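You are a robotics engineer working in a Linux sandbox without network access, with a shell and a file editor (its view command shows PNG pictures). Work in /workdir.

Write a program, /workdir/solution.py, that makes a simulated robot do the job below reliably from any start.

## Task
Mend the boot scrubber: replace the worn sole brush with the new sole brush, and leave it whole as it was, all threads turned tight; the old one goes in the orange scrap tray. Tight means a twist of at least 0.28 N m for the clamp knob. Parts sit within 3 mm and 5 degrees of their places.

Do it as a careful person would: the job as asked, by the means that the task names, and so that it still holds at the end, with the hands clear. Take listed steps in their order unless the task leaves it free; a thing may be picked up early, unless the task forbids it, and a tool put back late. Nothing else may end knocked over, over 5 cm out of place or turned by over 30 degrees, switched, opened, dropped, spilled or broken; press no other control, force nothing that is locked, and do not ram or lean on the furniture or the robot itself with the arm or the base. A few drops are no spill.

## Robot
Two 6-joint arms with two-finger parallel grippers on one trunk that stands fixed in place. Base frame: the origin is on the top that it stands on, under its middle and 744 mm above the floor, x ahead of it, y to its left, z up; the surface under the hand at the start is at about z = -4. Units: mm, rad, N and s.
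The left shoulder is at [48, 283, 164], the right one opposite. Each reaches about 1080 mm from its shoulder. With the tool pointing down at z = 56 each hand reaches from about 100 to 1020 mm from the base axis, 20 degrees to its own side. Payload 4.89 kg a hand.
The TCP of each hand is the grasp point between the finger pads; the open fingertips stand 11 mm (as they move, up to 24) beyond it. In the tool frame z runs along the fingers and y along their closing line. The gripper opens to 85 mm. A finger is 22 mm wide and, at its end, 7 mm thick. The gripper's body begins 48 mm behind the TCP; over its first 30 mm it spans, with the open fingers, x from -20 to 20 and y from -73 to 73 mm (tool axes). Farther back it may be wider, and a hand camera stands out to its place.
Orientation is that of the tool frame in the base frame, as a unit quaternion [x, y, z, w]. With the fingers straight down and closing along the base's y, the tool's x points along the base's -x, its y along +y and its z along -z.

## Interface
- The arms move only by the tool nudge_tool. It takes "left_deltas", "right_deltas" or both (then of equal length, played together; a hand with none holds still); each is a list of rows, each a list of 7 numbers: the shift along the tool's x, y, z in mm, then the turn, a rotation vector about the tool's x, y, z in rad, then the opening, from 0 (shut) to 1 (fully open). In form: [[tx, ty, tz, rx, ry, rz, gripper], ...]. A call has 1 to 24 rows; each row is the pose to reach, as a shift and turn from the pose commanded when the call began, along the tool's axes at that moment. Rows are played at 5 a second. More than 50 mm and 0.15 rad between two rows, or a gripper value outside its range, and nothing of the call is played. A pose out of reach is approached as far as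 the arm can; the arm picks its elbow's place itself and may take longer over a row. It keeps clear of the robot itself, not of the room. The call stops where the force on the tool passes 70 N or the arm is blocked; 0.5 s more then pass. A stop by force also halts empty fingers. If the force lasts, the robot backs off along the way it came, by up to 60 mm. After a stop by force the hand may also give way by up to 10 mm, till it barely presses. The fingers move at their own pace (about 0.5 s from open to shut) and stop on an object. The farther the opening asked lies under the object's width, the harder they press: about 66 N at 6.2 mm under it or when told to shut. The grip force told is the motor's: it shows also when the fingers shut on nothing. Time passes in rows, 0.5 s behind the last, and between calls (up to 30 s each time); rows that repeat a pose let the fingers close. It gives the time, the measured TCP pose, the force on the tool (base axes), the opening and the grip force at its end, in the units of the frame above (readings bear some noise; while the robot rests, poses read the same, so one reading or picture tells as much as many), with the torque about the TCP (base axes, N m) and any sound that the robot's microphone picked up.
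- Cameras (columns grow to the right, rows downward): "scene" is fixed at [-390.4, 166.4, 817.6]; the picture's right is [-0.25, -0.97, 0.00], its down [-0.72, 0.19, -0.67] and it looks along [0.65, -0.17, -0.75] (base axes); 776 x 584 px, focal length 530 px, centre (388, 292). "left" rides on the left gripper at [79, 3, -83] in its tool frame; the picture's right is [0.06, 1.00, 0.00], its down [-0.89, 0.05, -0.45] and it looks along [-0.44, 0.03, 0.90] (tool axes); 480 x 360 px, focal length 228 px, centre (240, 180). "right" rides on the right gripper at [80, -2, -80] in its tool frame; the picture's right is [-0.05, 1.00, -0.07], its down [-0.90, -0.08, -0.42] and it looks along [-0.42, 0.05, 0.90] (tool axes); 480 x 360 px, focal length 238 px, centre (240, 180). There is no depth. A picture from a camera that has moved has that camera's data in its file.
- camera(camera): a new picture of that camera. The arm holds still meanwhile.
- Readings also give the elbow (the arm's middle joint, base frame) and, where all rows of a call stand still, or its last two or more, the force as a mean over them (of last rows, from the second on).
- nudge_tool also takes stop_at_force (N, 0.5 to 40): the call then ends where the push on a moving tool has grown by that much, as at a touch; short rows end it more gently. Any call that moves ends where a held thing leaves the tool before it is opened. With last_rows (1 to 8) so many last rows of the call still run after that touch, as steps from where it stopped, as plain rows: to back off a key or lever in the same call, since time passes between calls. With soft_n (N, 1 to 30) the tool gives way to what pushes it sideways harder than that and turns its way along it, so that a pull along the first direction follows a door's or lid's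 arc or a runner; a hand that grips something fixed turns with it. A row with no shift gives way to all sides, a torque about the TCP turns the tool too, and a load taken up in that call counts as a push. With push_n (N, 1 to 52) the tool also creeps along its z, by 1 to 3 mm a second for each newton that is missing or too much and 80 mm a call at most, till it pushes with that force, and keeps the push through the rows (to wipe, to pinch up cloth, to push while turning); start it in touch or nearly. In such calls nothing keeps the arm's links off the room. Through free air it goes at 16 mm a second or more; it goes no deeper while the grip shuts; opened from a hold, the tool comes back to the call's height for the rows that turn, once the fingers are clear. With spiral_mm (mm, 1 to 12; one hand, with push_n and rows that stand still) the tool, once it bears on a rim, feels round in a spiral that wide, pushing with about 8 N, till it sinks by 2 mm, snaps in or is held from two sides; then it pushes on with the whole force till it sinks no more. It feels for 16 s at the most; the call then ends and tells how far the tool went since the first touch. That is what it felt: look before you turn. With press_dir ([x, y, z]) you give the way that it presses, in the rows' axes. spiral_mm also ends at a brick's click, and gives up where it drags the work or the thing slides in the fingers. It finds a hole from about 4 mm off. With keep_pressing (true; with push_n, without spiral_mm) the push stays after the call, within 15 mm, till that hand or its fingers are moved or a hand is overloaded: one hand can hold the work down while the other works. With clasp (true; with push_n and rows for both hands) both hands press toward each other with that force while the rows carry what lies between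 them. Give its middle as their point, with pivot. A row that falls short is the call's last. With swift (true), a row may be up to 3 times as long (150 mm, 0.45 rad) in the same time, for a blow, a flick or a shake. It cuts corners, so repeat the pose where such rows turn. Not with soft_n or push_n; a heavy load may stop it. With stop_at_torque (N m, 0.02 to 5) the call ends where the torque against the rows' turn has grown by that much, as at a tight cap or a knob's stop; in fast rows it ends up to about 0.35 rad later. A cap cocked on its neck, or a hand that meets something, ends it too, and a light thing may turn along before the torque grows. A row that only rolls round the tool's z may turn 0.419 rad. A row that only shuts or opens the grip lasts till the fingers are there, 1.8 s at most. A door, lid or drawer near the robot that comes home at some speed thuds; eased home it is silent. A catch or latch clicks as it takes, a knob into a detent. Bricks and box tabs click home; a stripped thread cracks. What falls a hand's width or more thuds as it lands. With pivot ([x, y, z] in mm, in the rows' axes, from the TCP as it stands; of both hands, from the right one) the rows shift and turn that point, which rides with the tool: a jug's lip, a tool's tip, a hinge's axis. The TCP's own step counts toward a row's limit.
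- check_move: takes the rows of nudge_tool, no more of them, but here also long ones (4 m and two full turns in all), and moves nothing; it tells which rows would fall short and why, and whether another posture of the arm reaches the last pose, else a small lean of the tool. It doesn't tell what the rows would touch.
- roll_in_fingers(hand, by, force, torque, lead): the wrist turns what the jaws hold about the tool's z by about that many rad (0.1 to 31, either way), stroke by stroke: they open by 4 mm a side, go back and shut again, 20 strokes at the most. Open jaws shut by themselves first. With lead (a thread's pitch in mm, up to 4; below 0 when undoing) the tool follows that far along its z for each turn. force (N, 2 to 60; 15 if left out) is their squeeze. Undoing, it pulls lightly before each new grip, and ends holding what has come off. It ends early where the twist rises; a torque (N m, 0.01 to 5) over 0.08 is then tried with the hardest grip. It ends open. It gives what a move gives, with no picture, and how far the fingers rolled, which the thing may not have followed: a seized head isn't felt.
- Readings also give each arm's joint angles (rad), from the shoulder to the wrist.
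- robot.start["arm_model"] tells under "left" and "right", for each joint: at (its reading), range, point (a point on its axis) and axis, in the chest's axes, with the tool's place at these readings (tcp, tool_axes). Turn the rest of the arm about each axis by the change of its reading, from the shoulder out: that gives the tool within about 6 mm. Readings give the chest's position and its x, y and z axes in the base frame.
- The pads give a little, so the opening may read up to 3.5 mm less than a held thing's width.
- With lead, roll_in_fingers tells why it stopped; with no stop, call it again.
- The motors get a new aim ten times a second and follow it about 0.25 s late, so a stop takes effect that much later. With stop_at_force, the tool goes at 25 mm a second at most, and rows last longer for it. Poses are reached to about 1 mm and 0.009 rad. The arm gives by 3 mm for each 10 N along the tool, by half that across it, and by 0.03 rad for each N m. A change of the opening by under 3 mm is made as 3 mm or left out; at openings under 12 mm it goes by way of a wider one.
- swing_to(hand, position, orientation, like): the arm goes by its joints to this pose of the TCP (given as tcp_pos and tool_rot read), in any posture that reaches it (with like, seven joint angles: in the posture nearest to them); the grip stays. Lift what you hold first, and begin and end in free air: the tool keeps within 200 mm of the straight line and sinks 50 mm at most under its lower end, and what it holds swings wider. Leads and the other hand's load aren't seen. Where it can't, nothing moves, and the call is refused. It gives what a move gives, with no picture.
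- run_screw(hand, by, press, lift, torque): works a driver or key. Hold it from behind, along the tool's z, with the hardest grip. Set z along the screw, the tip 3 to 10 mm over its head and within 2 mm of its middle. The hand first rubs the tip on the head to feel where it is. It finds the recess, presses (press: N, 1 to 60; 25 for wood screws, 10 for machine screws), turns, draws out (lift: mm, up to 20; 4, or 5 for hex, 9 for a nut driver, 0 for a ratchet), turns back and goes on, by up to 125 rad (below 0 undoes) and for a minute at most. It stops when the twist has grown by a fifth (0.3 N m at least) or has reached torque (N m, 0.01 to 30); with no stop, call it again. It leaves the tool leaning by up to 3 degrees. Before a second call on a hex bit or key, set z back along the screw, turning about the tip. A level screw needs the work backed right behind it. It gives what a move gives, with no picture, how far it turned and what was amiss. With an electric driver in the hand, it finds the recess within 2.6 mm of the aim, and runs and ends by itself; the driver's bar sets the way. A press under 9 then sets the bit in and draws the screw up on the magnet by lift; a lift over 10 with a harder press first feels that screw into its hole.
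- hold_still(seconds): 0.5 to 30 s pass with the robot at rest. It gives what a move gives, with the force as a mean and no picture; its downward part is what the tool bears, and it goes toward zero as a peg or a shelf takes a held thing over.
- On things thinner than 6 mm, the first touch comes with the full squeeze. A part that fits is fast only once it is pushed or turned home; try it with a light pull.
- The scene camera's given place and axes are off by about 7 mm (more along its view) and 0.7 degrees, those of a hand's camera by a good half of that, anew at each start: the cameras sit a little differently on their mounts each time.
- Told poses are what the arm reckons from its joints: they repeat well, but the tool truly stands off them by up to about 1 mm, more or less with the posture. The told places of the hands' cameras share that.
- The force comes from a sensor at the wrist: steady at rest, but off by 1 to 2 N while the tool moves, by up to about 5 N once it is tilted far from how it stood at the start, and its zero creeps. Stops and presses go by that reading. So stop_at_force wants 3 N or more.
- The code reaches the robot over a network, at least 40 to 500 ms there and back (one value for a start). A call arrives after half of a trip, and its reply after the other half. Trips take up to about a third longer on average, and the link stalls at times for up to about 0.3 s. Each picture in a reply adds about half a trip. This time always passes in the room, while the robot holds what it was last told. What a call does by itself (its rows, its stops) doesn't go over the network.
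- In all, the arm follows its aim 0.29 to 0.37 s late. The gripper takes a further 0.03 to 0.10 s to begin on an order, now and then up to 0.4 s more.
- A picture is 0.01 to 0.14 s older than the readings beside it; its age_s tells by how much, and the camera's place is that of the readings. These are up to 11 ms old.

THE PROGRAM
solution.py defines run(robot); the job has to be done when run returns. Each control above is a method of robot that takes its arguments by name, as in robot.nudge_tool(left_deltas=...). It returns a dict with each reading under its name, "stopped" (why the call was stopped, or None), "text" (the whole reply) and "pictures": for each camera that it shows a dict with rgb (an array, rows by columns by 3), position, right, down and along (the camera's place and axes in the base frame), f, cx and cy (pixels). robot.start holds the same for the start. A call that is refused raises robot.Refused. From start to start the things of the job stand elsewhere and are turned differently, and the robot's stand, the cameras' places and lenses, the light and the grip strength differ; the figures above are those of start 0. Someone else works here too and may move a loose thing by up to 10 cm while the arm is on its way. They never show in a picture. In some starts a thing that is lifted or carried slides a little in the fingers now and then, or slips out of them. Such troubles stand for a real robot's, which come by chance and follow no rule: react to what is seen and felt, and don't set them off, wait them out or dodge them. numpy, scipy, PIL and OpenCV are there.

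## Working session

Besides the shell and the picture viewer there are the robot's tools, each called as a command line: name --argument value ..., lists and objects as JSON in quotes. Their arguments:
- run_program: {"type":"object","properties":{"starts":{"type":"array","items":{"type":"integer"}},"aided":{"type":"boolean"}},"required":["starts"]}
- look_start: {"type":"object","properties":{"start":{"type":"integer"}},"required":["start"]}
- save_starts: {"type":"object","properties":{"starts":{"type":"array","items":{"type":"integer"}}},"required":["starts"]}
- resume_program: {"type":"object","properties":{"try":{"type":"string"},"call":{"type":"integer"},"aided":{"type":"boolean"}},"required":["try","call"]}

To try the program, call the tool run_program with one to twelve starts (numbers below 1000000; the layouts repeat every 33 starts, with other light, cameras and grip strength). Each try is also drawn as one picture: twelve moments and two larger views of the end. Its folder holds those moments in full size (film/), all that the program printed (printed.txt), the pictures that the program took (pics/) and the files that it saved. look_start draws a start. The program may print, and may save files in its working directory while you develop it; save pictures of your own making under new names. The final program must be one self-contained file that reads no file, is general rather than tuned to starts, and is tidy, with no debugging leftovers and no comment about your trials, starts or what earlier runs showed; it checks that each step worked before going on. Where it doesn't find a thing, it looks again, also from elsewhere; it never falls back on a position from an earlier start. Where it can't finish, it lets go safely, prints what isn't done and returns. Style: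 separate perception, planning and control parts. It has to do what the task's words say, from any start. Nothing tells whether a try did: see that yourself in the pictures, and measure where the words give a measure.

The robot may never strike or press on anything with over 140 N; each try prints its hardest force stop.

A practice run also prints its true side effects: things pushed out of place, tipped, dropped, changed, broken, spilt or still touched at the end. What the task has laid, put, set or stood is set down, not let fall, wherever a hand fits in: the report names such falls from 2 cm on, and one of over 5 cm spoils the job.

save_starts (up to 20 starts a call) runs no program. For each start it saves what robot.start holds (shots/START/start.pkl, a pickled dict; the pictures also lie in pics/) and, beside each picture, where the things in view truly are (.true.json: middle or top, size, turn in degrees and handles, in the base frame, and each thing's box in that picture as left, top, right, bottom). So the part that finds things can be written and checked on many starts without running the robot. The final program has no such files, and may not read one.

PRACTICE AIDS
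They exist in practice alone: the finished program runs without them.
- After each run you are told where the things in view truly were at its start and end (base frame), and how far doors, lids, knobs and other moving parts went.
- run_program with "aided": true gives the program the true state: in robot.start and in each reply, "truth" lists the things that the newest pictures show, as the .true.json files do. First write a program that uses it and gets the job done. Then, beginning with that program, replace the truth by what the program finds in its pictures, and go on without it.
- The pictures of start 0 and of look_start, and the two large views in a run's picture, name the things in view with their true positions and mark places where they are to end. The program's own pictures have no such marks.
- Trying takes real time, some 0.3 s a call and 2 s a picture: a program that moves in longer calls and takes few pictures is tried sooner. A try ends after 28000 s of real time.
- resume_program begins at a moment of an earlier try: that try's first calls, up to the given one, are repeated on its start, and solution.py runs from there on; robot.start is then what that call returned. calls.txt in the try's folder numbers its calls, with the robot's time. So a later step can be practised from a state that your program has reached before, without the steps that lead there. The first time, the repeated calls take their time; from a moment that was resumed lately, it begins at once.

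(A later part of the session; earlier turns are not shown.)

```bash
cd /workdir && cat src/c_perception.py
```

```text
# =============================================================================
# Perception
# =============================================================================

# Each colour against the table's, as logarithms of brightness, red over green
# and green over blue: first the usual values, then how widely they vary.
COLOURS = {
    "table": ((-0.05, 0.0, 0.0), (0.22, 0.018, 0.018)),
    "steel": ((0.05, -0.042, -0.105), (0.24, 0.025, 0.038)),
    "grey": ((-0.85, -0.05, -0.1), (0.3, 0.04, 0.055)),
    "black": ((-1.6, 0.0, -0.03), (0.4, 0.05, 0.06)),
    "worn": ((-0.9, 0.03, 0.03), (0.25, 0.035, 0.045)),
    "green": ((-0.95, -0.22, -0.03), (0.3, 0.055, 0.04)),
    "orange": ((-0.4, 0.5, 0.48), (0.27, 0.11, 0.15)),
    "red": ((-1.5, 0.52, 0.08), (0.45, 0.2, 0.12)),
    "wood": ((-0.22, 0.13, 0.21), (0.28, 0.045, 0.06)),
}
COLOUR_INDEX = {name: index for index, name in enumerate(COLOURS)}
COLOUR_INDEX.update(bristle=COLOUR_INDEX["black"], robot=COLOUR_INDEX["black"], brass=COLOUR_INDEX["wood"])
DARK = np.isin(list(COLOURS), ("grey", "black", "worn"))
KINSHIP = np.float32(np.maximum(np.eye(len(COLOURS)), 0.7 * np.outer(DARK, DARK)))
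SHARPNESS = {"bristle": 0.03, "red": 0.03, "brass": 0.03, "robot": 0.0}
TONES = np.array([[1 / 3, 1 / 3, 1 / 3], [1, -1, 0], [0, 1, -1]], np.float32)


def colour_shares(image, table_colour):
    """For every colour, how likely each pixel is to show it.  The light can make one dark colour look like another."""
    smooth = cv2.GaussianBlur(image, (0, 0), 0.9)
    logs, burnt = np.log(smooth / table_colour + 0.06).astype(np.float32), smooth > 249
    odds = []
    for usual, spread in COLOURS.values():
        excess = logs - np.linalg.solve(TONES, np.float32(usual))
        excess = np.where(burnt, np.maximum.reduce(cv2.split(excess))[..., None], excess)
        misfit = cv2.transform(excess, TONES / np.float32(spread)[:, None])
        odds.append((1 + np.einsum("ijk,ijk->ij", misfit, misfit) / 6) ** -4.5 / np.float32(np.prod(spread)))
    odds = np.array(odds)
    return np.tensordot(KINSHIP, odds / (odds.sum(0) + 1.0), 1)


def colours_of(solids):
    """The index of each solid's colour, followed by the table's."""
    return np.array([COLOUR_INDEX[solid.colour] for solid in solids] + [COLOUR_INDEX["table"]])


def blocked(eye, rays, spheres, reach=np.inf):
    """Which of the rays from the eye meet one of the spheres within the reach."""
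    offsets = spheres[:, :3] - eye
    room = (offsets ** 2).sum(1) - spheres[:, 3] ** 2
    along = rays @ offsets[room > 0].T
    return ((along > np.sqrt(room[room > 0])) & (along < np.asarray(reach)[..., None])).any(-1)


def cast(solids, eye, rays):
    """How far each ray gets, and the index of the solid that it meets (-1 for none)."""
    entries = np.array([np.full(rays.shape[:-1], 1e9)] + [solid.entry(eye, rays) for solid in solids])
    return entries.min(0), entries.argmin(0) - 1


@dataclass(eq=False)
class Lens:
    """What has been learnt about a hand camera: the table's colour in it, and its error of place."""
    table_colour: np.ndarray = field(default_factory=lambda: np.full(3, 200.0))
    error: np.ndarray = field(default_factory=lambda: np.zeros(6))

    def learn_table(self, views):
        """Take the commonest bright tint on the ground before the robot for the table's."""
        ground = grid(np.arange(80, 480, 6), np.arange(-400, 400, 6), 0)
        pixels = np.concatenate([view.read(view.blurred, view.project(ground))[view.sees(ground)] for view in views])
        pixels = pixels[(pixels.min(1) > 100) & (pixels.max(1) < 250)]
        if len(pixels) < 100:
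            raise Trouble("a hand camera does not show the table")
        tints = np.log(pixels) @ TONES[1:].T
        counts, *bins = np.histogram2d(*tints.T, bins=100, range=[(-0.5, 0.5)] * 2)
        peak = np.unravel_index(ndimage.gaussian_filter(counts, 1).argmax(), counts.shape)
        commonest = [edges[index] + 0.005 for edges, index in zip(bins, peak)]
        self.table_colour = np.median(pixels[np.linalg.norm(tints - commonest, axis=1) < 0.025], 0)

    def exposed(self, pixels):
        """The table's colour at the exposure that these pixels have."""
        offsets = np.log((pixels + 1) / self.table_colour) @ TONES[1:].T
        table = (np.linalg.norm(offsets, axis=1) < 0.025) & (pixels.max(1) > 125)
        if table.mean() < 0.03:
            return self.table_colour
        return self.table_colour * np.percentile(pixels[table].mean(1), 55) / self.table_colour.mean()


class View:
    """One picture of a hand camera, with the robot's own body masked out."""

    def __init__(self, picture, lens, tool, opening, body):
        axes = np.column_stack([picture[name] for name in ("right", "down", "along")])
        self.told = pose(picture["position"], Rotation.from_matrix(axes).as_matrix())
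        self.focal, self.centre = picture["f"], np.array([picture["cx"], picture["cy"]]) - 0.5
        self.lens, self.tool, self.opening = lens, tool, opening
        self.image = np.asarray(picture["rgb"], np.float32)
        self.blurred = cv2.blur(self.image, (5, 5))
        rows, columns = self.image.shape[:2]
        rays = self.rays(np.stack(np.meshgrid(np.arange(1, columns, 3), np.arange(1, rows, 3)), -1))
        gripper = [replace(solid, half=solid.half + 2).placed(tool) for solid in gripper_solids(opening)]
        clear = ~blocked(self.eye, rays, body) & (cast(gripper, self.eye, rays)[1] < 0)
        self.clear = np.pad(cv2.resize(np.float32(clear), (columns, rows))[2:-2, 2:-2] > 0.9, 2)

    @cached_property
    def shares(self):
        return colour_shares(self.image, self.lens.exposed(self.blurred[::3, ::3][self.clear[::3, ::3]]))

    @property
    def camera(self):
        return self.told @ pose(self.lens.error[:3], turn(self.lens.error[3:]))

    @property
    def eye(self):
        return self.camera[:3, 3]

    def project(self, points):
        local = apply(inverse(self.camera), points)
        return self.centre + self.focal * local[..., :2] / np.maximum(local[..., 2:], 1e-3)

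    def rays(self, pixels):
        flat = (pixels - self.centre) / self.focal
        return unit(np.concatenate([flat, np.ones_like(flat[..., :1])], -1)) @ self.camera[:3, :3].T

    def read(self, layers, pixels, index=None):
        """The values at the nearest pixels of a map, or of the indexed ones among several."""
        columns = np.clip(pixels[..., 0] + 0.5, 0, self.clear.shape[1] - 1).astype(int)
        rows = np.clip(pixels[..., 1] + 0.5, 0, self.clear.shape[0] - 1).astype(int)
        return layers[rows, columns] if index is None else layers[index, rows, columns]

    def sees(self, points, solids=()):
        """Which points are in the picture, hidden neither by the robot nor by the solids."""
        offsets = points - self.eye
        free = cast(solids, self.eye, unit(offsets))[0] > np.linalg.norm(offsets, axis=-1) - 0.6
        return free & self.read(self.clear, self.project(points))


class Outline:
    """The places in a view where a thing's colour should give way to another."""

    def __init__(self, view, thing, others, spacing=5.0):
        self.view, self.masked = view, thing.kind != "fingers"
        eye, own = view.eye, thing.solids()
        solids = own + [solid for other in others for solid in other.solids()]
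        stride = spacing * np.linalg.norm(thing.frame[:3, 3] - eye) / view.focal
        edges = [solid.edges(eye, stride) for solid in own]
        points, ways = (np.concatenate(part) for part in zip(*edges))
        source = np.repeat(np.arange(len(own)), [len(edge[0]) for edge in edges])
        pixels = view.project(points)
        normals = unit(view.project(points + ways) - pixels)[:, ::-1] * [1, -1]
        reach, met = cast(solids, eye, view.rays(pixels + np.reshape([0, -0.7, 0.7], (3, 1, 1)) * normals))
        colours = colours_of(solids)
        sharpness = np.array([SHARPNESS.get(solid.colour, 1.0) for solid in own])[source]
        flipped = met[2] == source
        inner, outer = colours[source], colours[np.where(flipped, met[1], met[2])]
        keep = (flipped != (met[1] == source)) & (inner != outer) & (sharpness > 0)
        keep &= reach[0] > np.linalg.norm(points - eye, axis=1) - 0.6
        self.points, self.normals = points[keep], np.where(flipped[:, None], -normals, normals)[keep]
        self.inner, self.outer, self.sharpness = inner[keep], outer[keep], sharpness[keep]

    def contrast(self, pixels, gap):
        """How well the colours to both sides of the pixels agree (up to 1), and where they can be seen."""
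        view, inside, outside = self.view, pixels - gap * self.normals, pixels + gap * self.normals
        seen = view.read(view.clear, inside) & view.read(view.clear, outside) | (not self.masked)
        inner, outer = (view.read(view.shares, inside, colour) - view.read(view.shares, outside, colour)
                        for colour in (self.inner, self.outer))
        return (0.7 * inner - 0.3 * outer) * seen, seen

    def measure(self, reach):
        """How many pixels out along its normal each edge really lies, and how much that counts."""
        steps = np.arange(-reach - 2, reach + 2.1, 0.5)
        pixels = self.view.project(self.points) + steps[:, None, None] * self.normals
        along = self.normals[:, ::-1] * [1, -1]
        profile = sum(cv2.remap(self.view.image, np.float32(pixels + k * along), None, cv2.INTER_LINEAR)
                      for k in (-1.5, 0, 1.5)) / 3
        slope = np.linalg.norm(ndimage.gaussian_filter1d(profile, 1.0, axis=0, order=1), axis=-1)
        contrast = np.maximum(self.contrast(pixels, 2.0)[0], 0)
        best = (contrast * np.sqrt(slope) * np.exp(-0.3 * (steps[:, None] / reach) ** 2))[4:-4].argmax(0) + 4
        window, each = best + np.arange(-3, 4)[:, None], np.arange(len(best))
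        peak = np.maximum(slope[window, each] - 0.5 * slope[window, each].max(0), 1e-6)
        return (steps[window] * peak).sum(0) / peak.sum(0), np.clip(2.5 * contrast[best, each] - 0.25, 0, 1)


def support(views, thing, others):
    """The share of a thing's visible outline that the views bear out, and how many samples say so."""
    borne = seen = 0
    for view in views:
        outline = Outline(view, thing, others)
        if len(outline.points):
            telling = np.maximum(outline.sharpness, 0.3) * (1 - KINSHIP[outline.inner, outline.outer])
            visible = outline.contrast(view.project(outline.points), 2.0)[1] * telling
            borne, seen = borne + outline.measure(2)[1] @ visible, seen + visible.sum()
    return borne / max(seen, 1), seen


def merit(views, thing, others):
    """How strongly the views speak for a thing; not above zero if they don't."""
    share, count = support(views, thing, others)
    return (share - 0.5) * count - 6


def coverage(views, thing, others):
    """How many more pixels have the colour that they should with the thing than without it."""
    own, rest = thing.solids(), [solid for other in others for solid in other.solids()]
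    total = 0.0
    for view in views:
        corners = np.clip(view.project(thing.points(1e3)), 0, view.clear.shape[::-1])
        pixels = grid(*(np.arange(low, high, 3) for low, high in zip(corners.min(0), corners.max(0))), 0)[..., :2]
        (near, front), (far, behind) = (cast(solids, view.eye, view.rays(pixels)) for solids in (own, rest))
        gain = view.read(view.shares, pixels, colours_of(own)[front]) - view.read(view.shares, pixels, colours_of(rest)[behind])
        total += 9 * gain[(near < far) & view.read(view.clear, pixels)].sum()
    return total


@dataclass
class Freedom:
    """How far some things may be off, together: in shift, turn, size and stretch along y, about a pivot."""
    things: list
    pivot: np.ndarray
    shift: tuple
    spin: tuple
    size: float = 0.0
    stretch: float = 0.0

    def __post_init__(self):
        self.spread = np.array([*self.shift, *self.spin, self.size, self.stretch], float)
        self.change = np.zeros(8)

    def motion(self, points):
        """How the points move for each of the eight ways, per unit of its spread."""
        axes, arms = self.pivot[:3, :3].T, points - self.pivot[:3, 3]
        return np.stack([*(axis + 0 * arms for axis in axes), *(np.cross(axis, arms) for axis in axes),
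                         arms, np.outer(arms @ axes[1], axes[1])], -1) * self.spread

    def move(self, step):
        self.change += step
        shift, spin, (size, stretch) = np.split(step * self.spread, (3, 6))
        moved = self.pivot @ pose(shift, turn(spin))
        for thing in self.things:
            local = inverse(self.pivot) @ thing.frame
            thing.frame = moved @ shifted(local, local[:3, 3] * size)
            thing.scale, thing.stretch = thing.scale * (1 + size), thing.stretch + stretch
        self.pivot = moved


LENS_SPREAD = np.array([2.5, 2.5, 4.0, 0.006, 0.006, 0.006])


def refine(views, freedoms, others=(), reaches=(8, 5, 3, 2, 2), calibrate=False):
    """Move the things till their outlines lie on the edges in the views; if asked, correct the cameras too."""
    things = list(dict.fromkeys(thing for freedom in freedoms for thing in freedom.things))
    scenery = things + [other for other in others if other not in things]
    lenses = list(dict.fromkeys(view.lens for view in views)) if calibrate else []
    for reach in reaches:
        known = np.concatenate([freedom.change for freedom in freedoms] + [lens.error / LENS_SPREAD for lens in lenses])
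        rows, offsets, weights = [np.zeros((0, len(known)))], [[]], [[]]
        for view in views:
            fingers = [Thing("fingers", view.tool)] * (calibrate and view.opening > FULL_OPENING - 1)
            for thing in things + fingers:
                outline = Outline(view, thing, [other for other in scenery if other is not thing])
                if not len(outline.points):
                    continue
                local = apply(inverse(view.camera), outline.points)
                inward = -(outline.normals * local[:, :2]).sum(1) / local[:, 2]
                in_camera = view.focal / local[:, 2:] * np.column_stack([outline.normals, inward])
                in_base = in_camera @ view.camera[:3, :3].T
                rows.append(np.hstack(
                    [np.einsum("ni,nij->nj", in_base, f.motion(outline.points)) * (thing in f.things) for f in freedoms]
                    + [np.hstack([-in_camera, np.cross(in_camera, local)]) * LENS_SPREAD * (lens is view.lens) for lens in lenses]))
                offset, weight = outline.measure(reach)
                offsets.append(offset)
                weights.append(weight * outline.sharpness)
        rows, offsets, weights = np.concatenate(rows), np.concatenate(offsets), np.concatenate(weights)
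        step = np.zeros(len(known))
        for tolerance in np.geomspace(reach, reach / 4, 6):
            trust = weights / (1 + ((offsets - rows @ step) / tolerance) ** 2)
            step = np.linalg.solve(rows.T * trust @ rows + np.eye(len(known)), rows.T @ (trust * offsets) - known)
        for index, freedom in enumerate(freedoms):
            freedom.move(step[8 * index:8 * index + 8])
        for lens, part in zip(lenses, step[8 * len(freedoms):].reshape(-1, 6)):
            lens.error = lens.error + part * LENS_SPREAD
```

```bash
cd /workdir && cat src/c_search.py src/c_tracking.py
```

```text
def sweep(views, thing, others, radius, step, yaws):
    """The best match among the thing's poses within the radius and at these turns."""
    steps = np.arange(-(radius // step), radius // step + 1) * step
    shifts = grid(steps, steps, 0).reshape(-1, 1, 3)
    best = (-np.inf, thing)
    for yaw in yaws:
        guess, scores = thing.turned(yaw), np.zeros(len(shifts))
        for view in views:
            outline = Outline(view, guess, others, spacing=7)
            gap = max(2.0, 0.9 * step * view.focal / np.linalg.norm(guess.frame[:3, 3] - view.eye))
            contrast, seen = outline.contrast(view.project(outline.points + shifts), gap)
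            scores += (contrast - 0.15 * seen).sum(1)
        scores = ndimage.gaussian_filter(scores.reshape(len(steps), -1), 0.6, mode="nearest").ravel()
        if scores.max() > best[0]:
            best = (scores.max(), guess.at(shifted(guess.frame, shifts[scores.argmax(), 0])))
    return best[1]


def fitted(views, thing, others, doubt=0, reaches=(10, 7, 5, 3, 2), rise=0, tilt=0):
    """A refitted copy of a thing, after its merit less the doubt.  It keeps its height and tilt unless these are left free."""
    guess, looks = replace(thing), LOOKS[thing.kind]
    pivot = flat_pose(*guess.middle[:2], guess.frame[2, 3], yaw_of(guess.frame))
    refine(views, [Freedom([guess], pivot, (20, 20, rise), (tilt, tilt, 0.2), looks.size, looks.stretch)], others, reaches)
    return merit(views, guess, others) - doubt, guess


def peaks_of(heat, points, count):
    peaks = (heat == ndimage.maximum_filter(heat, 7)) & (heat > max(0.01, 0.25 * heat.max()))
    return points[peaks][np.argsort(-heat[peaks])][:count]


def lumps(views, looks, foot, others):
    """Points over the surroundings of a foot point where all views show a colour that no known thing accounts for."""
    steps = np.arange(-160, 161, 8)
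    points = foot + np.stack([grid(steps, steps, z) for z in np.arange(8, 150, 8)], 2)
    colours = [COLOUR_INDEX[colour] for colour in looks.colours]
    solids = [solid for other in others for solid in other.solids()]
    akin = [replace(solid, half=solid.half + 4) for other in others for solid in other.solids()
            if other.kind in ("mast", "leaflet") or KINSHIP[COLOUR_INDEX[solid.colour], colours].any()]
    logs = np.zeros(points.shape[:-1])
    for view in views:
        telling = view.sees(points, solids) & (cast(akin, view.eye, unit(points - view.eye))[1] < 0)
        logs += np.log(np.where(telling, view.read(view.shares[colours].max(0), view.project(points)), 0.15) + 0.01)
    return peaks_of(ndimage.gaussian_filter(np.exp(logs / len(views)) - 0.15, looks.width / 12, mode="nearest"), points, 2)


class Ground:
    """A map of the table: where it is bare, and how far it reaches."""
    CELL = 5.0

    def __init__(self, views, height):
        self.height = height
        self.points = grid(np.arange(-350, 1000, self.CELL), np.arange(-950, 950, self.CELL), height)
        plain = np.zeros(self.points.shape[:2], bool)
        for view in views:
            table = (view.shares[COLOUR_INDEX["table"]] > 0.7) & (view.blurred.min(-1) < 248) & view.clear
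            plain |= view.read(ndimage.binary_erosion(table), view.project(self.points))
        patches, count = ndimage.label(ndimage.binary_opening(plain, iterations=2))
        ahead = (np.abs(self.points[..., 0] - 300) < 200) & (np.abs(self.points[..., 1]) < 350)
        self.bare = np.isin(patches, np.flatnonzero(np.bincount(patches[ahead], minlength=count + 1)[1:] > 100) + 1)
        self.fit_top()

    def fit_top(self):
        """Fit a rectangle round the bare parts; a wall is taken to stand at its far side."""
        if not self.bare.any():
            raise Trouble("the table was not found")
        hull = cv2.convexHull(np.float32(self.points[self.bare][:, :2]))[:, 0]
        sides = hull - np.roll(hull, 1, 0)
        yaws = np.radians(np.arange(-45, 45, 0.5))
        askew = wrapped(np.arctan2(sides[:, 1], sides[:, 0]) - yaws[:, None], np.pi / 2)
        axes = turn(Z * yaws[(np.exp(-(askew / 0.04) ** 2) @ np.linalg.norm(sides, axis=1)).argmax()])[:, :2]
        square = self.points @ axes
        low, high = square[self.bare].min(0), square[self.bare].max(0)
        self.top = ((square >= low) & (square <= high)).all(-1)
        self.backward, self.wall = axes[:, 0], high[0]

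    def cells(self, points):
        cells = np.rint((points[..., :2] - self.points[0, 0, :2]) / self.CELL).astype(np.int32)
        return tuple(np.moveaxis(np.clip(cells, 0, np.int32(self.bare.shape) - 1), -1, 0))

    def footprints(self, things):
        covered = np.zeros(self.bare.shape, np.uint8)
        for solid in (solid for thing in things for solid in thing.solids()):
            cv2.fillConvexPoly(covered, cv2.convexHull(np.column_stack(self.cells(solid.lattice(1e3))[::-1])), 1)
        return covered > 0

    def room(self, free):
        return ndimage.distance_transform_edt(free) * self.CELL

    def spots_coloured(self, views, colours, height, width, others):
        """Places on the table, best first, over which these colours show and no known thing explains them."""
        points = self.points[::2, ::2] + height * Z
        solids = [replace(solid, half=solid.half + 4) for other in others for solid in other.solids()]
        inside = ndimage.binary_dilation(self.top[::2, ::2], iterations=6)
        shares, count = np.zeros((len(colours), *inside.shape)), np.full(inside.shape, 0.3)
        for view in views:
            valid = inside & view.sees(points)
            valid[valid] = cast(solids, view.eye, unit(points[valid] - view.eye))[1] < 0
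            shares += [valid * view.read(view.shares, view.project(points), COLOUR_INDEX[colour]) for colour in colours]
            count += valid
        heat = ndimage.gaussian_filter(shares / count, (0, *[width / (2 * self.CELL)] * 2)).prod(0) ** (1 / len(colours))
        return peaks_of(heat, points - height * Z, 3)


@dataclass
class Looks:
    """How to tell a kind of thing from afar, how far its size is in doubt, and how it may have tipped over."""
    colours: tuple
    height: float
    width: float
    radius: float
    period: float
    turns: int
    size: float = 0.0
    stretch: float = 0.0
    tips: tuple = ()

    @property
    def yaws(self):
        return (np.arange(self.turns) / self.turns - 0.5) * self.period

    @property
    def step(self):
        return 2 + self.width / 7


LOOKS = {
    "leaflet": Looks(("steel", "steel", "green"), 130, 70, 220, 2 * np.pi, 48, 0.05),
    "scrubber": Looks(("black", "steel", "wood"), 60, 50, 110, 2 * np.pi, 36, 0.05),
    "tray": Looks(("orange",), 20, 40, 90, np.pi, 18, 0.04, 0.05),
    "new brush": Looks(("red",), 25, 25, 70, np.pi, 18, tips=(1.7 * X, -1.7 * X, np.pi * X, 0.3 * Y, -0.3 * Y)),
    "worn brush": Looks(("black", "worn"), 20, 25, 70, np.pi, 18, tips=(1.7 * X, -1.7 * X, np.pi * X, 0.3 * Y, -0.3 * Y)),
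    "frame": Looks(("steel",), 3, 40, 110, np.pi, 18, tips=(0.4 * X, -0.4 * X, 0.3 * Y, -0.3 * Y)),
    "side brush": Looks(("wood",), 40, 25, 45, 2 * np.pi, 30, tips=(0.7 * Y, *(np.pi / 2 * np.array([X, -X, Y, -Y, 2 * Y])))),
    "knob": Looks(("grey",), 18, 12, 25, np.pi / 3, 4, tips=(np.pi * X, *(turn(k * np.pi / 3 * Z) @ X * np.pi / 2 for k in range(6)))),
}

# How far a part can be shifted and turned from its seat while it is on the base.
PLAY = {
    "worn brush": ((0.5, 0.5, 0), (0, 0, 0.005)),
    "new brush": ((0.5, 0.5, 0), (0, 0, 0.005)),
    "frame": ((1, 1, 0), (0, 0, 0.01)),
    "side brush": ((1, 1, 0), (0, 0, 0.05)),
    "knob": ((0.3, 0.3, 2), (0, 0, 0.3)),
}
TABLE_HEIGHT = -4.0


class Scene:
    """What stands where: the table, the things on it, and those of them that make up the scrubber."""

    def __init__(self, views, needs_leaflet=True):
        for lens in {view.lens for view in views}:
            lens.learn_table([view for view in views if view.lens is lens])
        self.ground = Ground(views, TABLE_HEIGHT)
        self.things, self.assembly = [Thing("mast", np.eye(4))], []
        leaflet, scrubber = Thing("leaflet", np.eye(4)), Thing("scrubber", np.eye(4))
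        for thing in (leaflet, scrubber):
            if not self.discover(views, thing) and (thing is scrubber or needs_leaflet):
                raise Trouble(f"the {thing.kind} was not found")
        refine(views, [Freedom([scrubber], scrubber.frame, (20, 20, 8), (0, 0, 0.2), 0.05)], self.things,
               (14, 10, 6, 4, 3), calibrate=True)
        self.things.remove(scrubber)
        self.base = replace(scrubber, kind="base")
        self.assembly = [self.base] + [Thing(kind, np.eye(4), scrubber.scale, seat) for kind, seat in SEATS]
        for part in self.assembly[1:]:
            part.frame = self.seat_of(part)
        self.things += self.assembly
        self.ground.points[..., 2] = self.ground.height = self.base.frame[2, 3]

    def seat_of(self, part):
        return self.base.frame @ pose(part.seat[:3, 3] * self.base.scale, part.seat[:3, :3])

    def besides(self, thing):
        return [other for other in self.things if other is not thing]

    def remove(self, thing):
        self.things = self.besides(thing)
        self.assembly = [part for part in self.assembly if part is not thing]

    @contextmanager
    def without(self, things):
        """The scene as it would be with these things gone."""
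        kept, self.things = self.things, [thing for thing in self.things if thing not in things]
        yield
        self.things = kept

    def parts_of(self, host):
        return self.assembly if host is self.base else [host]

    def add(self, thing, frame, mounted=False):
        self.remove(thing)
        thing.frame = frame
        self.things.append(thing)
        if mounted:
            self.assembly.append(thing)

    def adopt(self, thing, fits):
        """Move a thing to the best of the fits, if that is good enough."""
        evidence, best = max(fits, key=lambda fit: fit[0], default=(0, None))
        if evidence > 0:
            thing.scale, thing.stretch = best.scale, best.stretch
            self.add(thing, best.like(thing.frame), self.is_seated(best))
        return evidence > 0

    def is_seated(self, part):
        if part.seat is None:
            return False
        seat = self.seat_of(part)
        (x, y, z), spin = step_between(seat, part.like(seat))
        if part.kind == "knob":
            return np.hypot(x, y) < 5 and z < THREAD_LENGTH + 6 and tilt_of(part.frame) < 0.3
        return np.linalg.norm((x, y, z)) < 6 and np.linalg.norm(spin) < 0.09

    def holds(self, host, part):
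        """Whether a part lies as it should in the tray or on the base; a knob does so only once it is tightened."""
        if host is self.base:
            return part in self.assembly and part.kind != "knob"
        inner, outer = (np.abs(apply(inverse(host.frame), thing.points(1e3))) for thing in (part, host))
        return bool((inner.max(0) < outer.max(0))[:2].all() and inner[:, 2].min() < 10)

    def hints(self, views, thing):
        looks = LOOKS[thing.kind]
        return self.ground.spots_coloured(views, looks.colours, looks.height, looks.width, self.besides(thing))

    def discover(self, views, thing):
        """Look all over the table for a thing that stands upright."""
        looks, others, fits = LOOKS[thing.kind], self.besides(thing), []
        for spot in self.hints(views, thing):
            yaws = looks.yaws
            if thing.kind in ("leaflet", "scrubber"):
                yaws = yaws[np.sin(yaws - np.arctan2(spot[1], spot[0])) < 0]
            fits.append(fitted(views, sweep(views, thing.laid(spot, np.eye(3)), others, looks.radius, looks.step, yaws), others))
        return self.adopt(thing, fits)

    def identify(self, views, thing, foot):
        """Look about a point of the table for a thing, however it may have come to rest."""
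        looks, fits = LOOKS[thing.kind], []
        others = [other for other in self.besides(thing) if other.gaps(np.append(foot, 250)[None]) < 0]
        if thing.seat is not None:
            knob = thing.kind == "knob"
            seated = sweep(views, thing.at(self.seat_of(thing)), others, 0, 1, looks.yaws if knob else [0])
            fits.append(fitted(views, seated, others, -4, (6, 4, 2, 2), rise=5 * knob))
        for lump, tip in itertools.product(lumps(views, looks, foot, others), (0 * Z, *looks.tips)):
            laid = thing.laid(np.append(lump[:2], foot[2]), turn(yaw_of(thing.frame) * Z) @ turn(tip))
            height = (lump - laid.middle)[2]
            for rise in (0, height)[:1 + (height > 8)]:
                guess = sweep(views, laid.at(shifted(laid.frame, rise * Z)), [], looks.radius, looks.step, looks.yaws)
                fits.append(fitted(views, guess, others, 6, (14, 10, 7, 5, 3, 2), rise=20, tilt=0.3))
                if not rise and not tip.any():
                    fits.append(fitted(views, guess, others))
        return self.adopt(thing, fits)

    def track(self, views, thing, held=()):
        """Look for a thing where it was last seen, and round about."""
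        looks, others = LOOKS.get(thing.kind), self.besides(thing) + list(held)
        if thing in self.assembly:
            self.track_assembly(views, held)
        else:
            moved = sweep(views, thing, others, 110, looks.step, looks.yaws)
            self.adopt(thing, [fitted(views, thing, others, 0, (3, 2, 2)), fitted(views, thing, others, 3),
                               fitted(views, moved, others, 10)])
        return support(views, thing, others)[0] > 0.4

    def set_assembly(self, frames):
        for part, frame in zip(self.assembly, frames):
            part.frame = frame

    def refit_assembly(self, views, held=(), reaches=(8, 5, 3, 2, 2), calibrate=False):
        """Refit the base with the parts on it, each of which has some play."""
        size, rise = (0.02, 5) if calibrate else (0, 0)
        freedoms = [Freedom(self.assembly, self.base.frame, (reaches[0] / 2, reaches[0] / 2, rise), (0, 0, reaches[0] / 400), size)]
        for part in self.assembly[1:]:
            if part.kind == "knob":
                part.frame = sweep(views, part, self.besides(part), 0, 1, LOOKS["knob"].yaws).frame
            freedoms.append(Freedom([part], part.frame, *PLAY[part.kind]))
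        refine(views, freedoms, self.things + list(held), reaches, calibrate)
        self.ground.points[..., 2] = self.ground.height = self.base.frame[2, 3]

    def track_assembly(self, views, held=()):
        """Refit the scrubber close by, or farther off where the views speak clearly for that."""
        best = known = [part.frame for part in self.assembly]
        moved = sweep(views, self.base, self.besides(self.base) + list(held), 110, 6, [0])
        most, far = 0, (moved.frame - self.base.frame)[:3, 3]
        for shift, reaches, doubt in ((0, (3, 2, 2), 0), (0, (8, 5, 3, 2, 2), 12), (0, (20, 14, 8, 5, 3, 2), 20),
                                      (far, (14, 8, 5, 3, 2), 30)):
            self.set_assembly([shifted(frame, shift) for frame in known])
            self.refit_assembly(views, held, reaches)
            evidence = sum(max(merit(views, part, self.besides(part) + list(held)), 0) for part in self.assembly) - doubt
            if evidence > most:
                most, best = evidence, [part.frame for part in self.assembly]
        self.set_assembly(best)

    def track_held(self, view, thing):
        """Refit a thing that may have slid or turned between the pads; a small change is not believed."""
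        knob = thing.kind == "knob"
        guess = sweep([view], thing, self.things, 0, 1, LOOKS["knob"].yaws if knob else [0])
        play = ((0, 0, 5), (0, 0, 0.2)) if knob else ((3, 0.5, 4), (0.01, 0.05, 0.01))
        refine([view], [Freedom([guess], view.tool, *play)], self.things, (12, 8, 5, 3, 2))
        change = np.linalg.norm(guess.middle - thing.middle) + 60 * np.linalg.norm(guess.frame[:3, 2] - thing.frame[:3, 2])
        if change < 4.5 or merit([view], guess, self.things) < 0:
            return thing
        return thing.at(shifted(thing.frame, guess.middle - thing.middle)) if knob else guess

    def hiding_places(self, views):
        """The middles of the largest parts of the table that none of the views shows."""
        ground = self.ground
        hidden = ground.top & ~ground.footprints(self.things)
        solids = [solid for thing in self.things for solid in thing.solids()]
        for view in views:
            hidden[hidden] = ~view.sees(ground.points[hidden] + 10 * Z, solids)
        room = ground.room(hidden)
        peaks = (room == ndimage.maximum_filter(room, 31)) & (room > 12)
        return ground.points[peaks][np.argsort(-room[peaks])]
```

```bash
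cd /workdir && cat src/d_kinematics.py src/e_arm.py src/f_skills.py
```

```text
# =============================================================================
# Planning
# =============================================================================

def hand_spheres(opening):
    """The gripper and its camera as spheres (x, y, z, radius) in the tool frame."""
    tip, half = fingertip_reach(opening), opening / 2
    finger = [(x, half + 3.8, tip - 4, 3.9) for x in (-7, 7)]
    finger += [(x, half + 6.7, tip - back, 6.7) for x in (-4.5, 4.5) for back in (13, 24, 35)]
    finger += [(x, half + 8, tip - 47, 10) for x in (-10, 10)]
    finger += [(0, half + 23, tip - 54, 13), (0, 0.6 * half + 36, -54, 14), (0, 0.25 * half + 47, -72, 18),
               (0, 0.4 * half + 16, -62, 20)]
    body = [(0, 0, -75, 24), (0, 0, -100, 40), (0, 0, -130, 42), (55, 0, -115, 20), (84, -9, -92, 24), (84, 9, -92, 24)]
    return np.concatenate([finger, np.multiply(finger, (1, -1, 1, 1)), body])


def lowest_point(tool, opening):
    spheres = hand_spheres(opening)
    return (apply(tool, spheres[:, :3])[:, 2] - spheres[:, 3]).min()


def sphere_gaps(moving, still):
    """For each set of moving spheres, the least gap to the still ones."""
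    distances = np.linalg.norm(moving[..., :, None, :3] - still[..., None, :, :3], axis=-1)
    return (distances - moving[..., :, None, 3] - still[..., None, :, 3]).min((-1, -2))


class Kinematics:
    """One arm in its elbow-up posture.

    A posture is (heading, shoulder, elbow, wrist slope, lean, roll).  Between
    two postures with the tool upright, a straight line keeps it upright.
    """
    LIMIT_MARGIN = 0.11
    COLUMN, UPPER_ARM, FOREARM, LINKS = 3, 15, 31, 38

    def __init__(self, model, chest):
        points = np.array(model["point"], float) + chest
        across = np.array(model["axis"][1], float)

        def in_plane(vector):
            return float(np.linalg.norm(vector - across * (vector @ across)))

        self.base = points[0]
        self.sign = np.sign(self.base[1])
        self.upper = in_plane(points[3] - points[1])
        self.fore = in_plane(points[4] - points[3])
        self.offset = abs((points[5] - points[0]) @ across)
        self.wrist = abs((points[6] - points[5]) @ np.array(model["axis"][5]))
        self.hand = abs((np.array(model["tcp"]) + chest - points[5]) @ np.array(model["axis"][6]))
        self.limits = np.array(model["range"], float)[[0, 1, 3, 4, 6]] + [self.LIMIT_MARGIN, -self.LIMIT_MARGIN]

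    def _axes(self, heading):
        zero = np.zeros_like(heading)
        return (np.stack([np.cos(heading), np.sin(heading), zero], -1),
                self.sign * np.stack([np.sin(heading), -np.cos(heading), zero], -1))

    def solve(self, tools):
        """Postures for an array of tool poses, and which of them are in reach."""
        tools = np.asarray(tools).reshape(-1, 4, 4)
        along = tools[:, :3, 2]
        centre = tools[:, :3, 3] - self.hand * along - self.base
        radius = np.maximum(np.hypot(centre[:, 0], centre[:, 1]), 1e-6)
        heading = wrapped(np.arctan2(centre[:, 1], centre[:, 0])
                          + self.sign * np.arcsin(np.minimum(self.offset / radius, 1)))
        ahead, inward = self._axes(heading)
        slope = np.arctan2((along * ahead).sum(1), -along[:, 2])
        lean = np.arcsin(np.clip((along * inward).sum(1), -1, 1))
        out = (centre * ahead).sum(1) - self.wrist * np.cos(slope)
        up = centre[:, 2] - self.wrist * np.sin(slope)
        cosine = (out ** 2 + up ** 2 - self.upper ** 2 - self.fore ** 2) / (2 * self.upper * self.fore)
        elbow = np.arccos(np.clip(cosine, -1, 1))
        shoulder = np.arctan2(out, up) - np.arctan2(self.fore * np.sin(elbow), self.upper + self.fore * np.cos(elbow))
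        link = ahead * np.cos(slope)[:, None] + Z * np.sin(slope)[:, None]
        roll = np.arctan2((link * tools[:, :3, 1]).sum(1), -(link * tools[:, :3, 0]).sum(1))
        joints = np.stack([heading, shoulder, elbow, shoulder + elbow + slope, roll], -1)
        reached = ((joints >= self.limits[:, 0]) & (joints <= self.limits[:, 1])).all(1)
        reached &= (radius > self.offset + 20) & (np.abs(lean) < 1.2) & (elbow > 0.3)
        return np.stack([heading, shoulder, elbow, slope, lean, roll], -1), reached

    def _chain(self, postures):
        heading, shoulder, elbow, slope, lean, roll = (a[:, None] for a in np.reshape(postures, (-1, 6)).T)
        ahead, inward = self._axes(heading[:, 0])
        knee = self.base + self.upper * (ahead * np.sin(shoulder) + Z * np.cos(shoulder))
        wrist = knee + self.fore * (ahead * np.sin(shoulder + elbow) + Z * np.cos(shoulder + elbow))
        link = ahead * np.cos(slope) + Z * np.sin(slope)
        centre = wrist + self.offset * inward + self.wrist * link
        along = (ahead * np.sin(slope) - Z * np.cos(slope)) * np.cos(lean) + inward * np.sin(lean)
        x_axis = -link * np.cos(roll) - np.cross(along, link) * np.sin(roll)
        tools = np.tile(np.eye(4), (len(ahead), 1, 1))
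        tools[:, :3] = np.stack([x_axis, np.cross(along, x_axis), along, centre + self.hand * along], -1)
        return inward, knee, wrist, centre, tools

    def tools(self, postures):
        return self._chain(postures)[-1]

    def swing(self, first, second, drawn_in):
        """Tool poses between two, with all joints moving at once or else with the base turning while the arm is drawn in."""
        ends = self.solve([first, second])[0]
        via = ends.mean(0)
        if drawn_in:
            near, far = np.argsort([np.linalg.norm(tool[:2, 3] - self.base[:2]) for tool in (first, second)])
            via = np.append(ends[far, 0], ends[near, 1:])
        postures = [ends[0]]
        for goal in (via, ends[1]):
            length = np.abs(goal - postures[-1]) @ [700, 500, 400, 300, 300, 150]
            postures += list(np.linspace(postures[-1], goal, int(length / 18) + 2)[1:])
        return list(self.tools(postures))

    def spheres(self, postures, carried):
        """For each posture the spheres of the links, followed by the carried ones (given in the tool frame)."""
        inward, knee, wrist, centre, tools = self._chain(postures)
        base, along = self.base + 0 * knee, tools[:, :3, 2]
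        links = [(base - 130 * Z, base, 3, 72), (base + 50 * inward, base + 155 * inward, 3, 64),
                 (base + 138 * inward, knee + 138 * inward, 9, 54), (knee + 25 * inward, knee + 150 * inward, 3, 62),
                 (knee + 7 * inward, wrist + 7 * inward, 10, 43), (wrist - 13 * inward, wrist + 90 * inward, 3, 45),
                 (wrist + self.offset * inward, centre, 3, 47), (centre - 20 * along, centre + 85 * along, 4, 43)]
        balls = [np.concatenate([start + (end - start) * t, np.full((len(knee), 1), radius)], 1)
                 for start, end, count, radius in links for t in np.linspace(0, 1, count)]
        centres = np.einsum("pij,nj->pni", tools[:, :3, :3], carried[:, :3]) + tools[:, None, :3, 3]
        return np.hstack([np.stack(balls, 1), np.dstack([centres, np.tile(carried[:, 3], (len(tools), 1))])])



# =============================================================================
# Control
# =============================================================================

class Link:
    """The robot together with its newest readings."""

    def __init__(self, robot):
        self.robot, self.readings = robot, dict(robot.start)

    def call(self, control, **arguments):
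        try:
            reply = getattr(self.robot, control)(**arguments)
        except self.robot.Refused as refusal:
            raise Trouble(f"the robot refused a move ({refusal})") from refusal
        self.readings.update(reply)
        return reply


class Arm:
    """One arm: where it was last told to be, what it holds, and its plain moves."""
    ROWS, STRIDE, TWIST, ROLL = 21, 46.0, 0.14, 0.41

    def __init__(self, link, side):
        self.link, self.side, self.lens = link, side, Lens()
        self.kinematics = Kinematics(link.readings["arm_model"][side], np.array(link.readings["chest position"]))
        self.aim, self.opening = self.tool, min(self.width, FULL_OPENING)
        self.part = self.grip = None
        self.refused = []

    @property
    def load(self):
        """The held part in the tool frame."""
        return self.part and self.part.at(inverse(self.grip.tool))

    def reading(self, name):
        return np.array(self.link.readings[f"{self.side}_{name}"], float)

    @property
    def tool(self):
        return pose(self.reading("tcp_pos"), Rotation.from_quat(self.reading("tool_rot")).as_matrix())

    @property
    def width(self):
        return float(self.reading("width"))

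    def spheres(self, tools, opening, load=None):
        """The spheres of the arm, hand and load at each tool pose, and which poses are in reach."""
        carried = hand_spheres(opening)
        if load is not None:
            carried = np.concatenate([carried, np.pad(load.hull_points(), ((0, 0), (0, 1)), constant_values=1)])
        postures, reached = self.kinematics.solve(tools)
        return self.kinematics.spheres(postures, carried), reached

    def body(self):
        return self.spheres(self.tool, self.width, self.load)[0][0]

    def play(self, tools, openings=None, **options):
        """Play poses as the rows of one call.  Only the stops asked for in the options may end it early."""
        openings = np.broadcast_to(self.opening if openings is None else openings, len(tools))
        rows = [np.concatenate([*step_between(self.aim, tool), [np.clip(opening / FULL_OPENING, 0, 1)]]).tolist()
                for tool, opening in zip(tools, openings)]
        reply = self.link.call("nudge_tool", **{f"{self.side}_deltas": rows}, **options)
        stopped = reply["stopped"]
        short = "out of reach" in reply["text"] and not stopped and not coincide(self.tool, tools[-1], 3)
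        self.refused += tools[-1:] * short
        self.opening = float(openings[-1])
        self.aim = self.tool if stopped or short or "push_n" in options else tools[-1]
        if self.part and ("left the tool" in (stopped or "") or not self.grip.fits(self.width)):
            self.part.frame = self.tool @ self.load.frame
            lost, self.part = self.part, None
            raise Trouble(f"the {lost.kind} slipped out of the fingers")
        if short or stopped and not options:
            raise Trouble(f"the {self.side} arm did not get where it was sent ({stopped or 'out of reach'})")
        return reply

    def follow(self, tools, opening=None, **options):
        """Play any number of poses; tell whether a stop ended them."""
        return any(self.play(tools[first:first + self.ROWS], opening, **options)["stopped"]
                   for first in range(0, len(tools), self.ROWS))

    def travel(self, legs, opening=None):
        """Follow finely spaced legs of a route in rows that are as long as allowed."""
        tools = [self.aim]
        for leg in legs:
            for tool, following in zip(leg, leg[1:] + [None]):
                ahead = (np.inf, np.inf) if following is None else gap_between(tools[-1], following)
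                if (ahead[0] > self.STRIDE or ahead[1] > self.TWIST) and not coincide(tools[-1], tool, 0.1):
                    tools += straight_line(tools[-1], tool, self.STRIDE, self.TWIST)
        self.follow(tools[1:], opening)

    def move(self, goal, opening=None, stride=30.0, **options):
        return self.follow(straight_line(self.aim, goal, stride, self.TWIST), opening, **options)

    def settle(self, goal, opening=None):
        """Move through free air till the measured pose is the goal."""
        for _ in range(3):
            self.aim = self.tool
            self.move(goal, opening)
            distance, angle = gap_between(self.tool, goal)
            if distance < 0.6 and angle < 0.006:
                break

    def feel(self, rise, force, stride=5.0):
        """Move up or down till the push grows by the force; tell whether it did."""
        return self.move(shifted(self.aim, rise * Z), stride=stride, stop_at_force=force)

    def set_opening(self, opening):
        self.play([self.aim] * 2, opening)

    def rolled(self, angle, rise=0.0, stride=ROLL):
        """Poses that roll the tool anticlockwise, as seen from above, while it rises."""
        count = int(np.ceil(abs(angle) / stride))
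        return [self.aim @ flat_pose(0, 0, -rise * k / count, -angle * k / count) for k in range(1, count + 1)]


def move_together(link, arms, goals):
    """Take both open hands in straight lines to their goals."""
    steps = [np.concatenate(step_between(arm.tool, goal)) for arm, goal in zip(arms, goals)]
    count = max(len(straight_line(arm.tool, goal, Arm.STRIDE, Arm.TWIST)) for arm, goal in zip(arms, goals))
    reply = link.call("nudge_tool", **{f"{arm.side}_deltas": [(step * k / count).tolist() + [1.0] for k in range(1, count + 1)]
                                       for arm, step in zip(arms, steps)})
    for arm in arms:
        arm.aim, arm.opening = arm.tool, FULL_OPENING
    if reply["stopped"]:
        raise Trouble(f"the arms were stopped ({reply['stopped']})")


LEAD = 1.25 / (2 * np.pi)
THREAD_ANGLE = 8 * 2 * np.pi
TIGHT = 0.55


def squeeze(arm, grip):
    """Shut the fingers and check that they hold what was meant."""
    arm.set_opening(0.0)
    if not grip.fits(arm.width):
        arm.set_opening(grip.opening)
        raise Trouble("the fingers did not close on the part")


def lower_onto(arm, height, force, slack):
    """Lower the tool to a height, slowly at the end and at most by the slack beyond; tell whether it met something."""
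    above = arm.aim[2, 3] - height
    if above > 10 and arm.feel(8 - above, force + 2):
        return True
    return arm.feel(height - slack - arm.aim[2, 3], force, stride=2.0)


def insert(arm, height):
    """Lower the held part into its seat, feeling round for the way in where it bears on a rim or a stud."""
    handling = HANDLING[arm.part.kind]
    rim, force = height + handling.depth * arm.part.scale, handling.weight + 5
    for attempt in range(4):
        touched = attempt == 0 and lower_onto(arm, rim, force, 5) or lower_onto(arm, height, force, 8)
        level = arm.tool[2, 3]
        if touched and level < height + handling.slack:
            return
        if not touched or attempt == 3:
            break
        arm.play([arm.aim] * 2, push_n=force + 2, spiral_mm=6, press_dir=(arm.aim[:3, :3].T @ -Z).tolist())
        if arm.tool[2, 3] > level - 2:
            break
    raise Trouble(f"the {arm.part.kind} did not go into its place")


class KnobTurner:
    """Turns a knob on its stud in strokes, and keeps the hand centred on it by the force that it feels."""
    PULL = 3.0

    def __init__(self, arm, grip, yaws, free_force):
        self.arm, self.grip, self.yaws, self.free_force = arm, grip, yaws, free_force
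        self.light = grip.width - 4.5

    @property
    def yaw(self):
        return np.mean(self.yaws) + wrapped(yaw_of(self.arm.aim) + np.pi - np.mean(self.yaws))

    def regrip(self, yaw, opening, sink=0.0):
        """Let go, roll to the yaw, take hold again and give way to any side force."""
        arm = self.arm
        back = [shifted(tool, -sink * Z) for tool in [arm.aim] + arm.rolled(yaw - self.yaw)]
        reply = arm.play(back + back[-1:] * 4, [self.grip.release] * (len(back) + 1) + [opening] * 3)
        if not self.grip.fits(arm.width):
            raise Trouble("the knob is not between the fingers")
        push = (reply[f"{arm.side}_mean force"] - self.free_force) * (1, 1, 0)
        if np.linalg.norm(push) > 3.5:
            arm.play([shifted(arm.aim, np.clip(0.12 * push, -1.5, 1.5))])

    def undo(self):
        """Turn the knob anticlockwise till it follows a light pull."""
        arm, (low, high) = self.arm, self.yaws
        turned = 0.0
        while turned < 2 * THREAD_ANGLE:
            stubborn = turned == 0 or turned > THREAD_ANGLE
            angle = high - low if turned else min(high - low, 1.0)
            self.regrip(low, 0.0 if stubborn else self.light, self.PULL * (turned > 0))
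            stroke = arm.rolled(angle, LEAD * angle + self.PULL / 2, Arm.ROLL if turned else 0.2)
            reply = arm.play(stroke + [shifted(stroke[-1], self.PULL / 2 * Z)] * 3)
            turned += angle
            if self.free_force[2] - reply[f"{arm.side}_mean force"][2] < 3:
                pulled = arm.aim
                if not arm.feel(4, 4, stride=2.0):
                    return
                arm.play([pulled])
        raise Trouble("a knob does not come off its stud")

    def run_down(self, sink):
        """Take the knob deeper by the sink, turn it clockwise with a light grip till it begins to bite, and tighten it."""
        arm, (low, high) = self.arm, self.yaws
        turned = 0.0
        while turned < 1.5 * THREAD_ANGLE:
            self.regrip(high, self.light, 0 if turned else sink)
            stopped = arm.play(arm.rolled(low - high, LEAD * (low - high), 0.3), stop_at_torque=0.15)["stopped"]
            turned += high - self.yaw + 0.2 * bool(stopped)
            if stopped and self.tighten():
                if turned < 0.3 * THREAD_ANGLE:
                    raise Trouble("a knob came tight before it was down")
                return
        raise Trouble("a knob does not come tight")

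    def tighten(self):
        """Turn on in small steps with the hardest grip; tell whether the twist twice showed the knob to be tight."""
        arm, (low, high) = self.arm, self.yaws
        twists = []
        for step in range(20):
            if step == 0 or self.yaw - low < 0.1:
                self.regrip(min(high, self.yaw + 1.6), 0.0)
            arm.play(arm.rolled(-0.07))
            twists.append(arm.reading("torque")[2])
            if np.sum(np.array(twists[-3:]) > TIGHT) >= 2:
                return True
        return False
```

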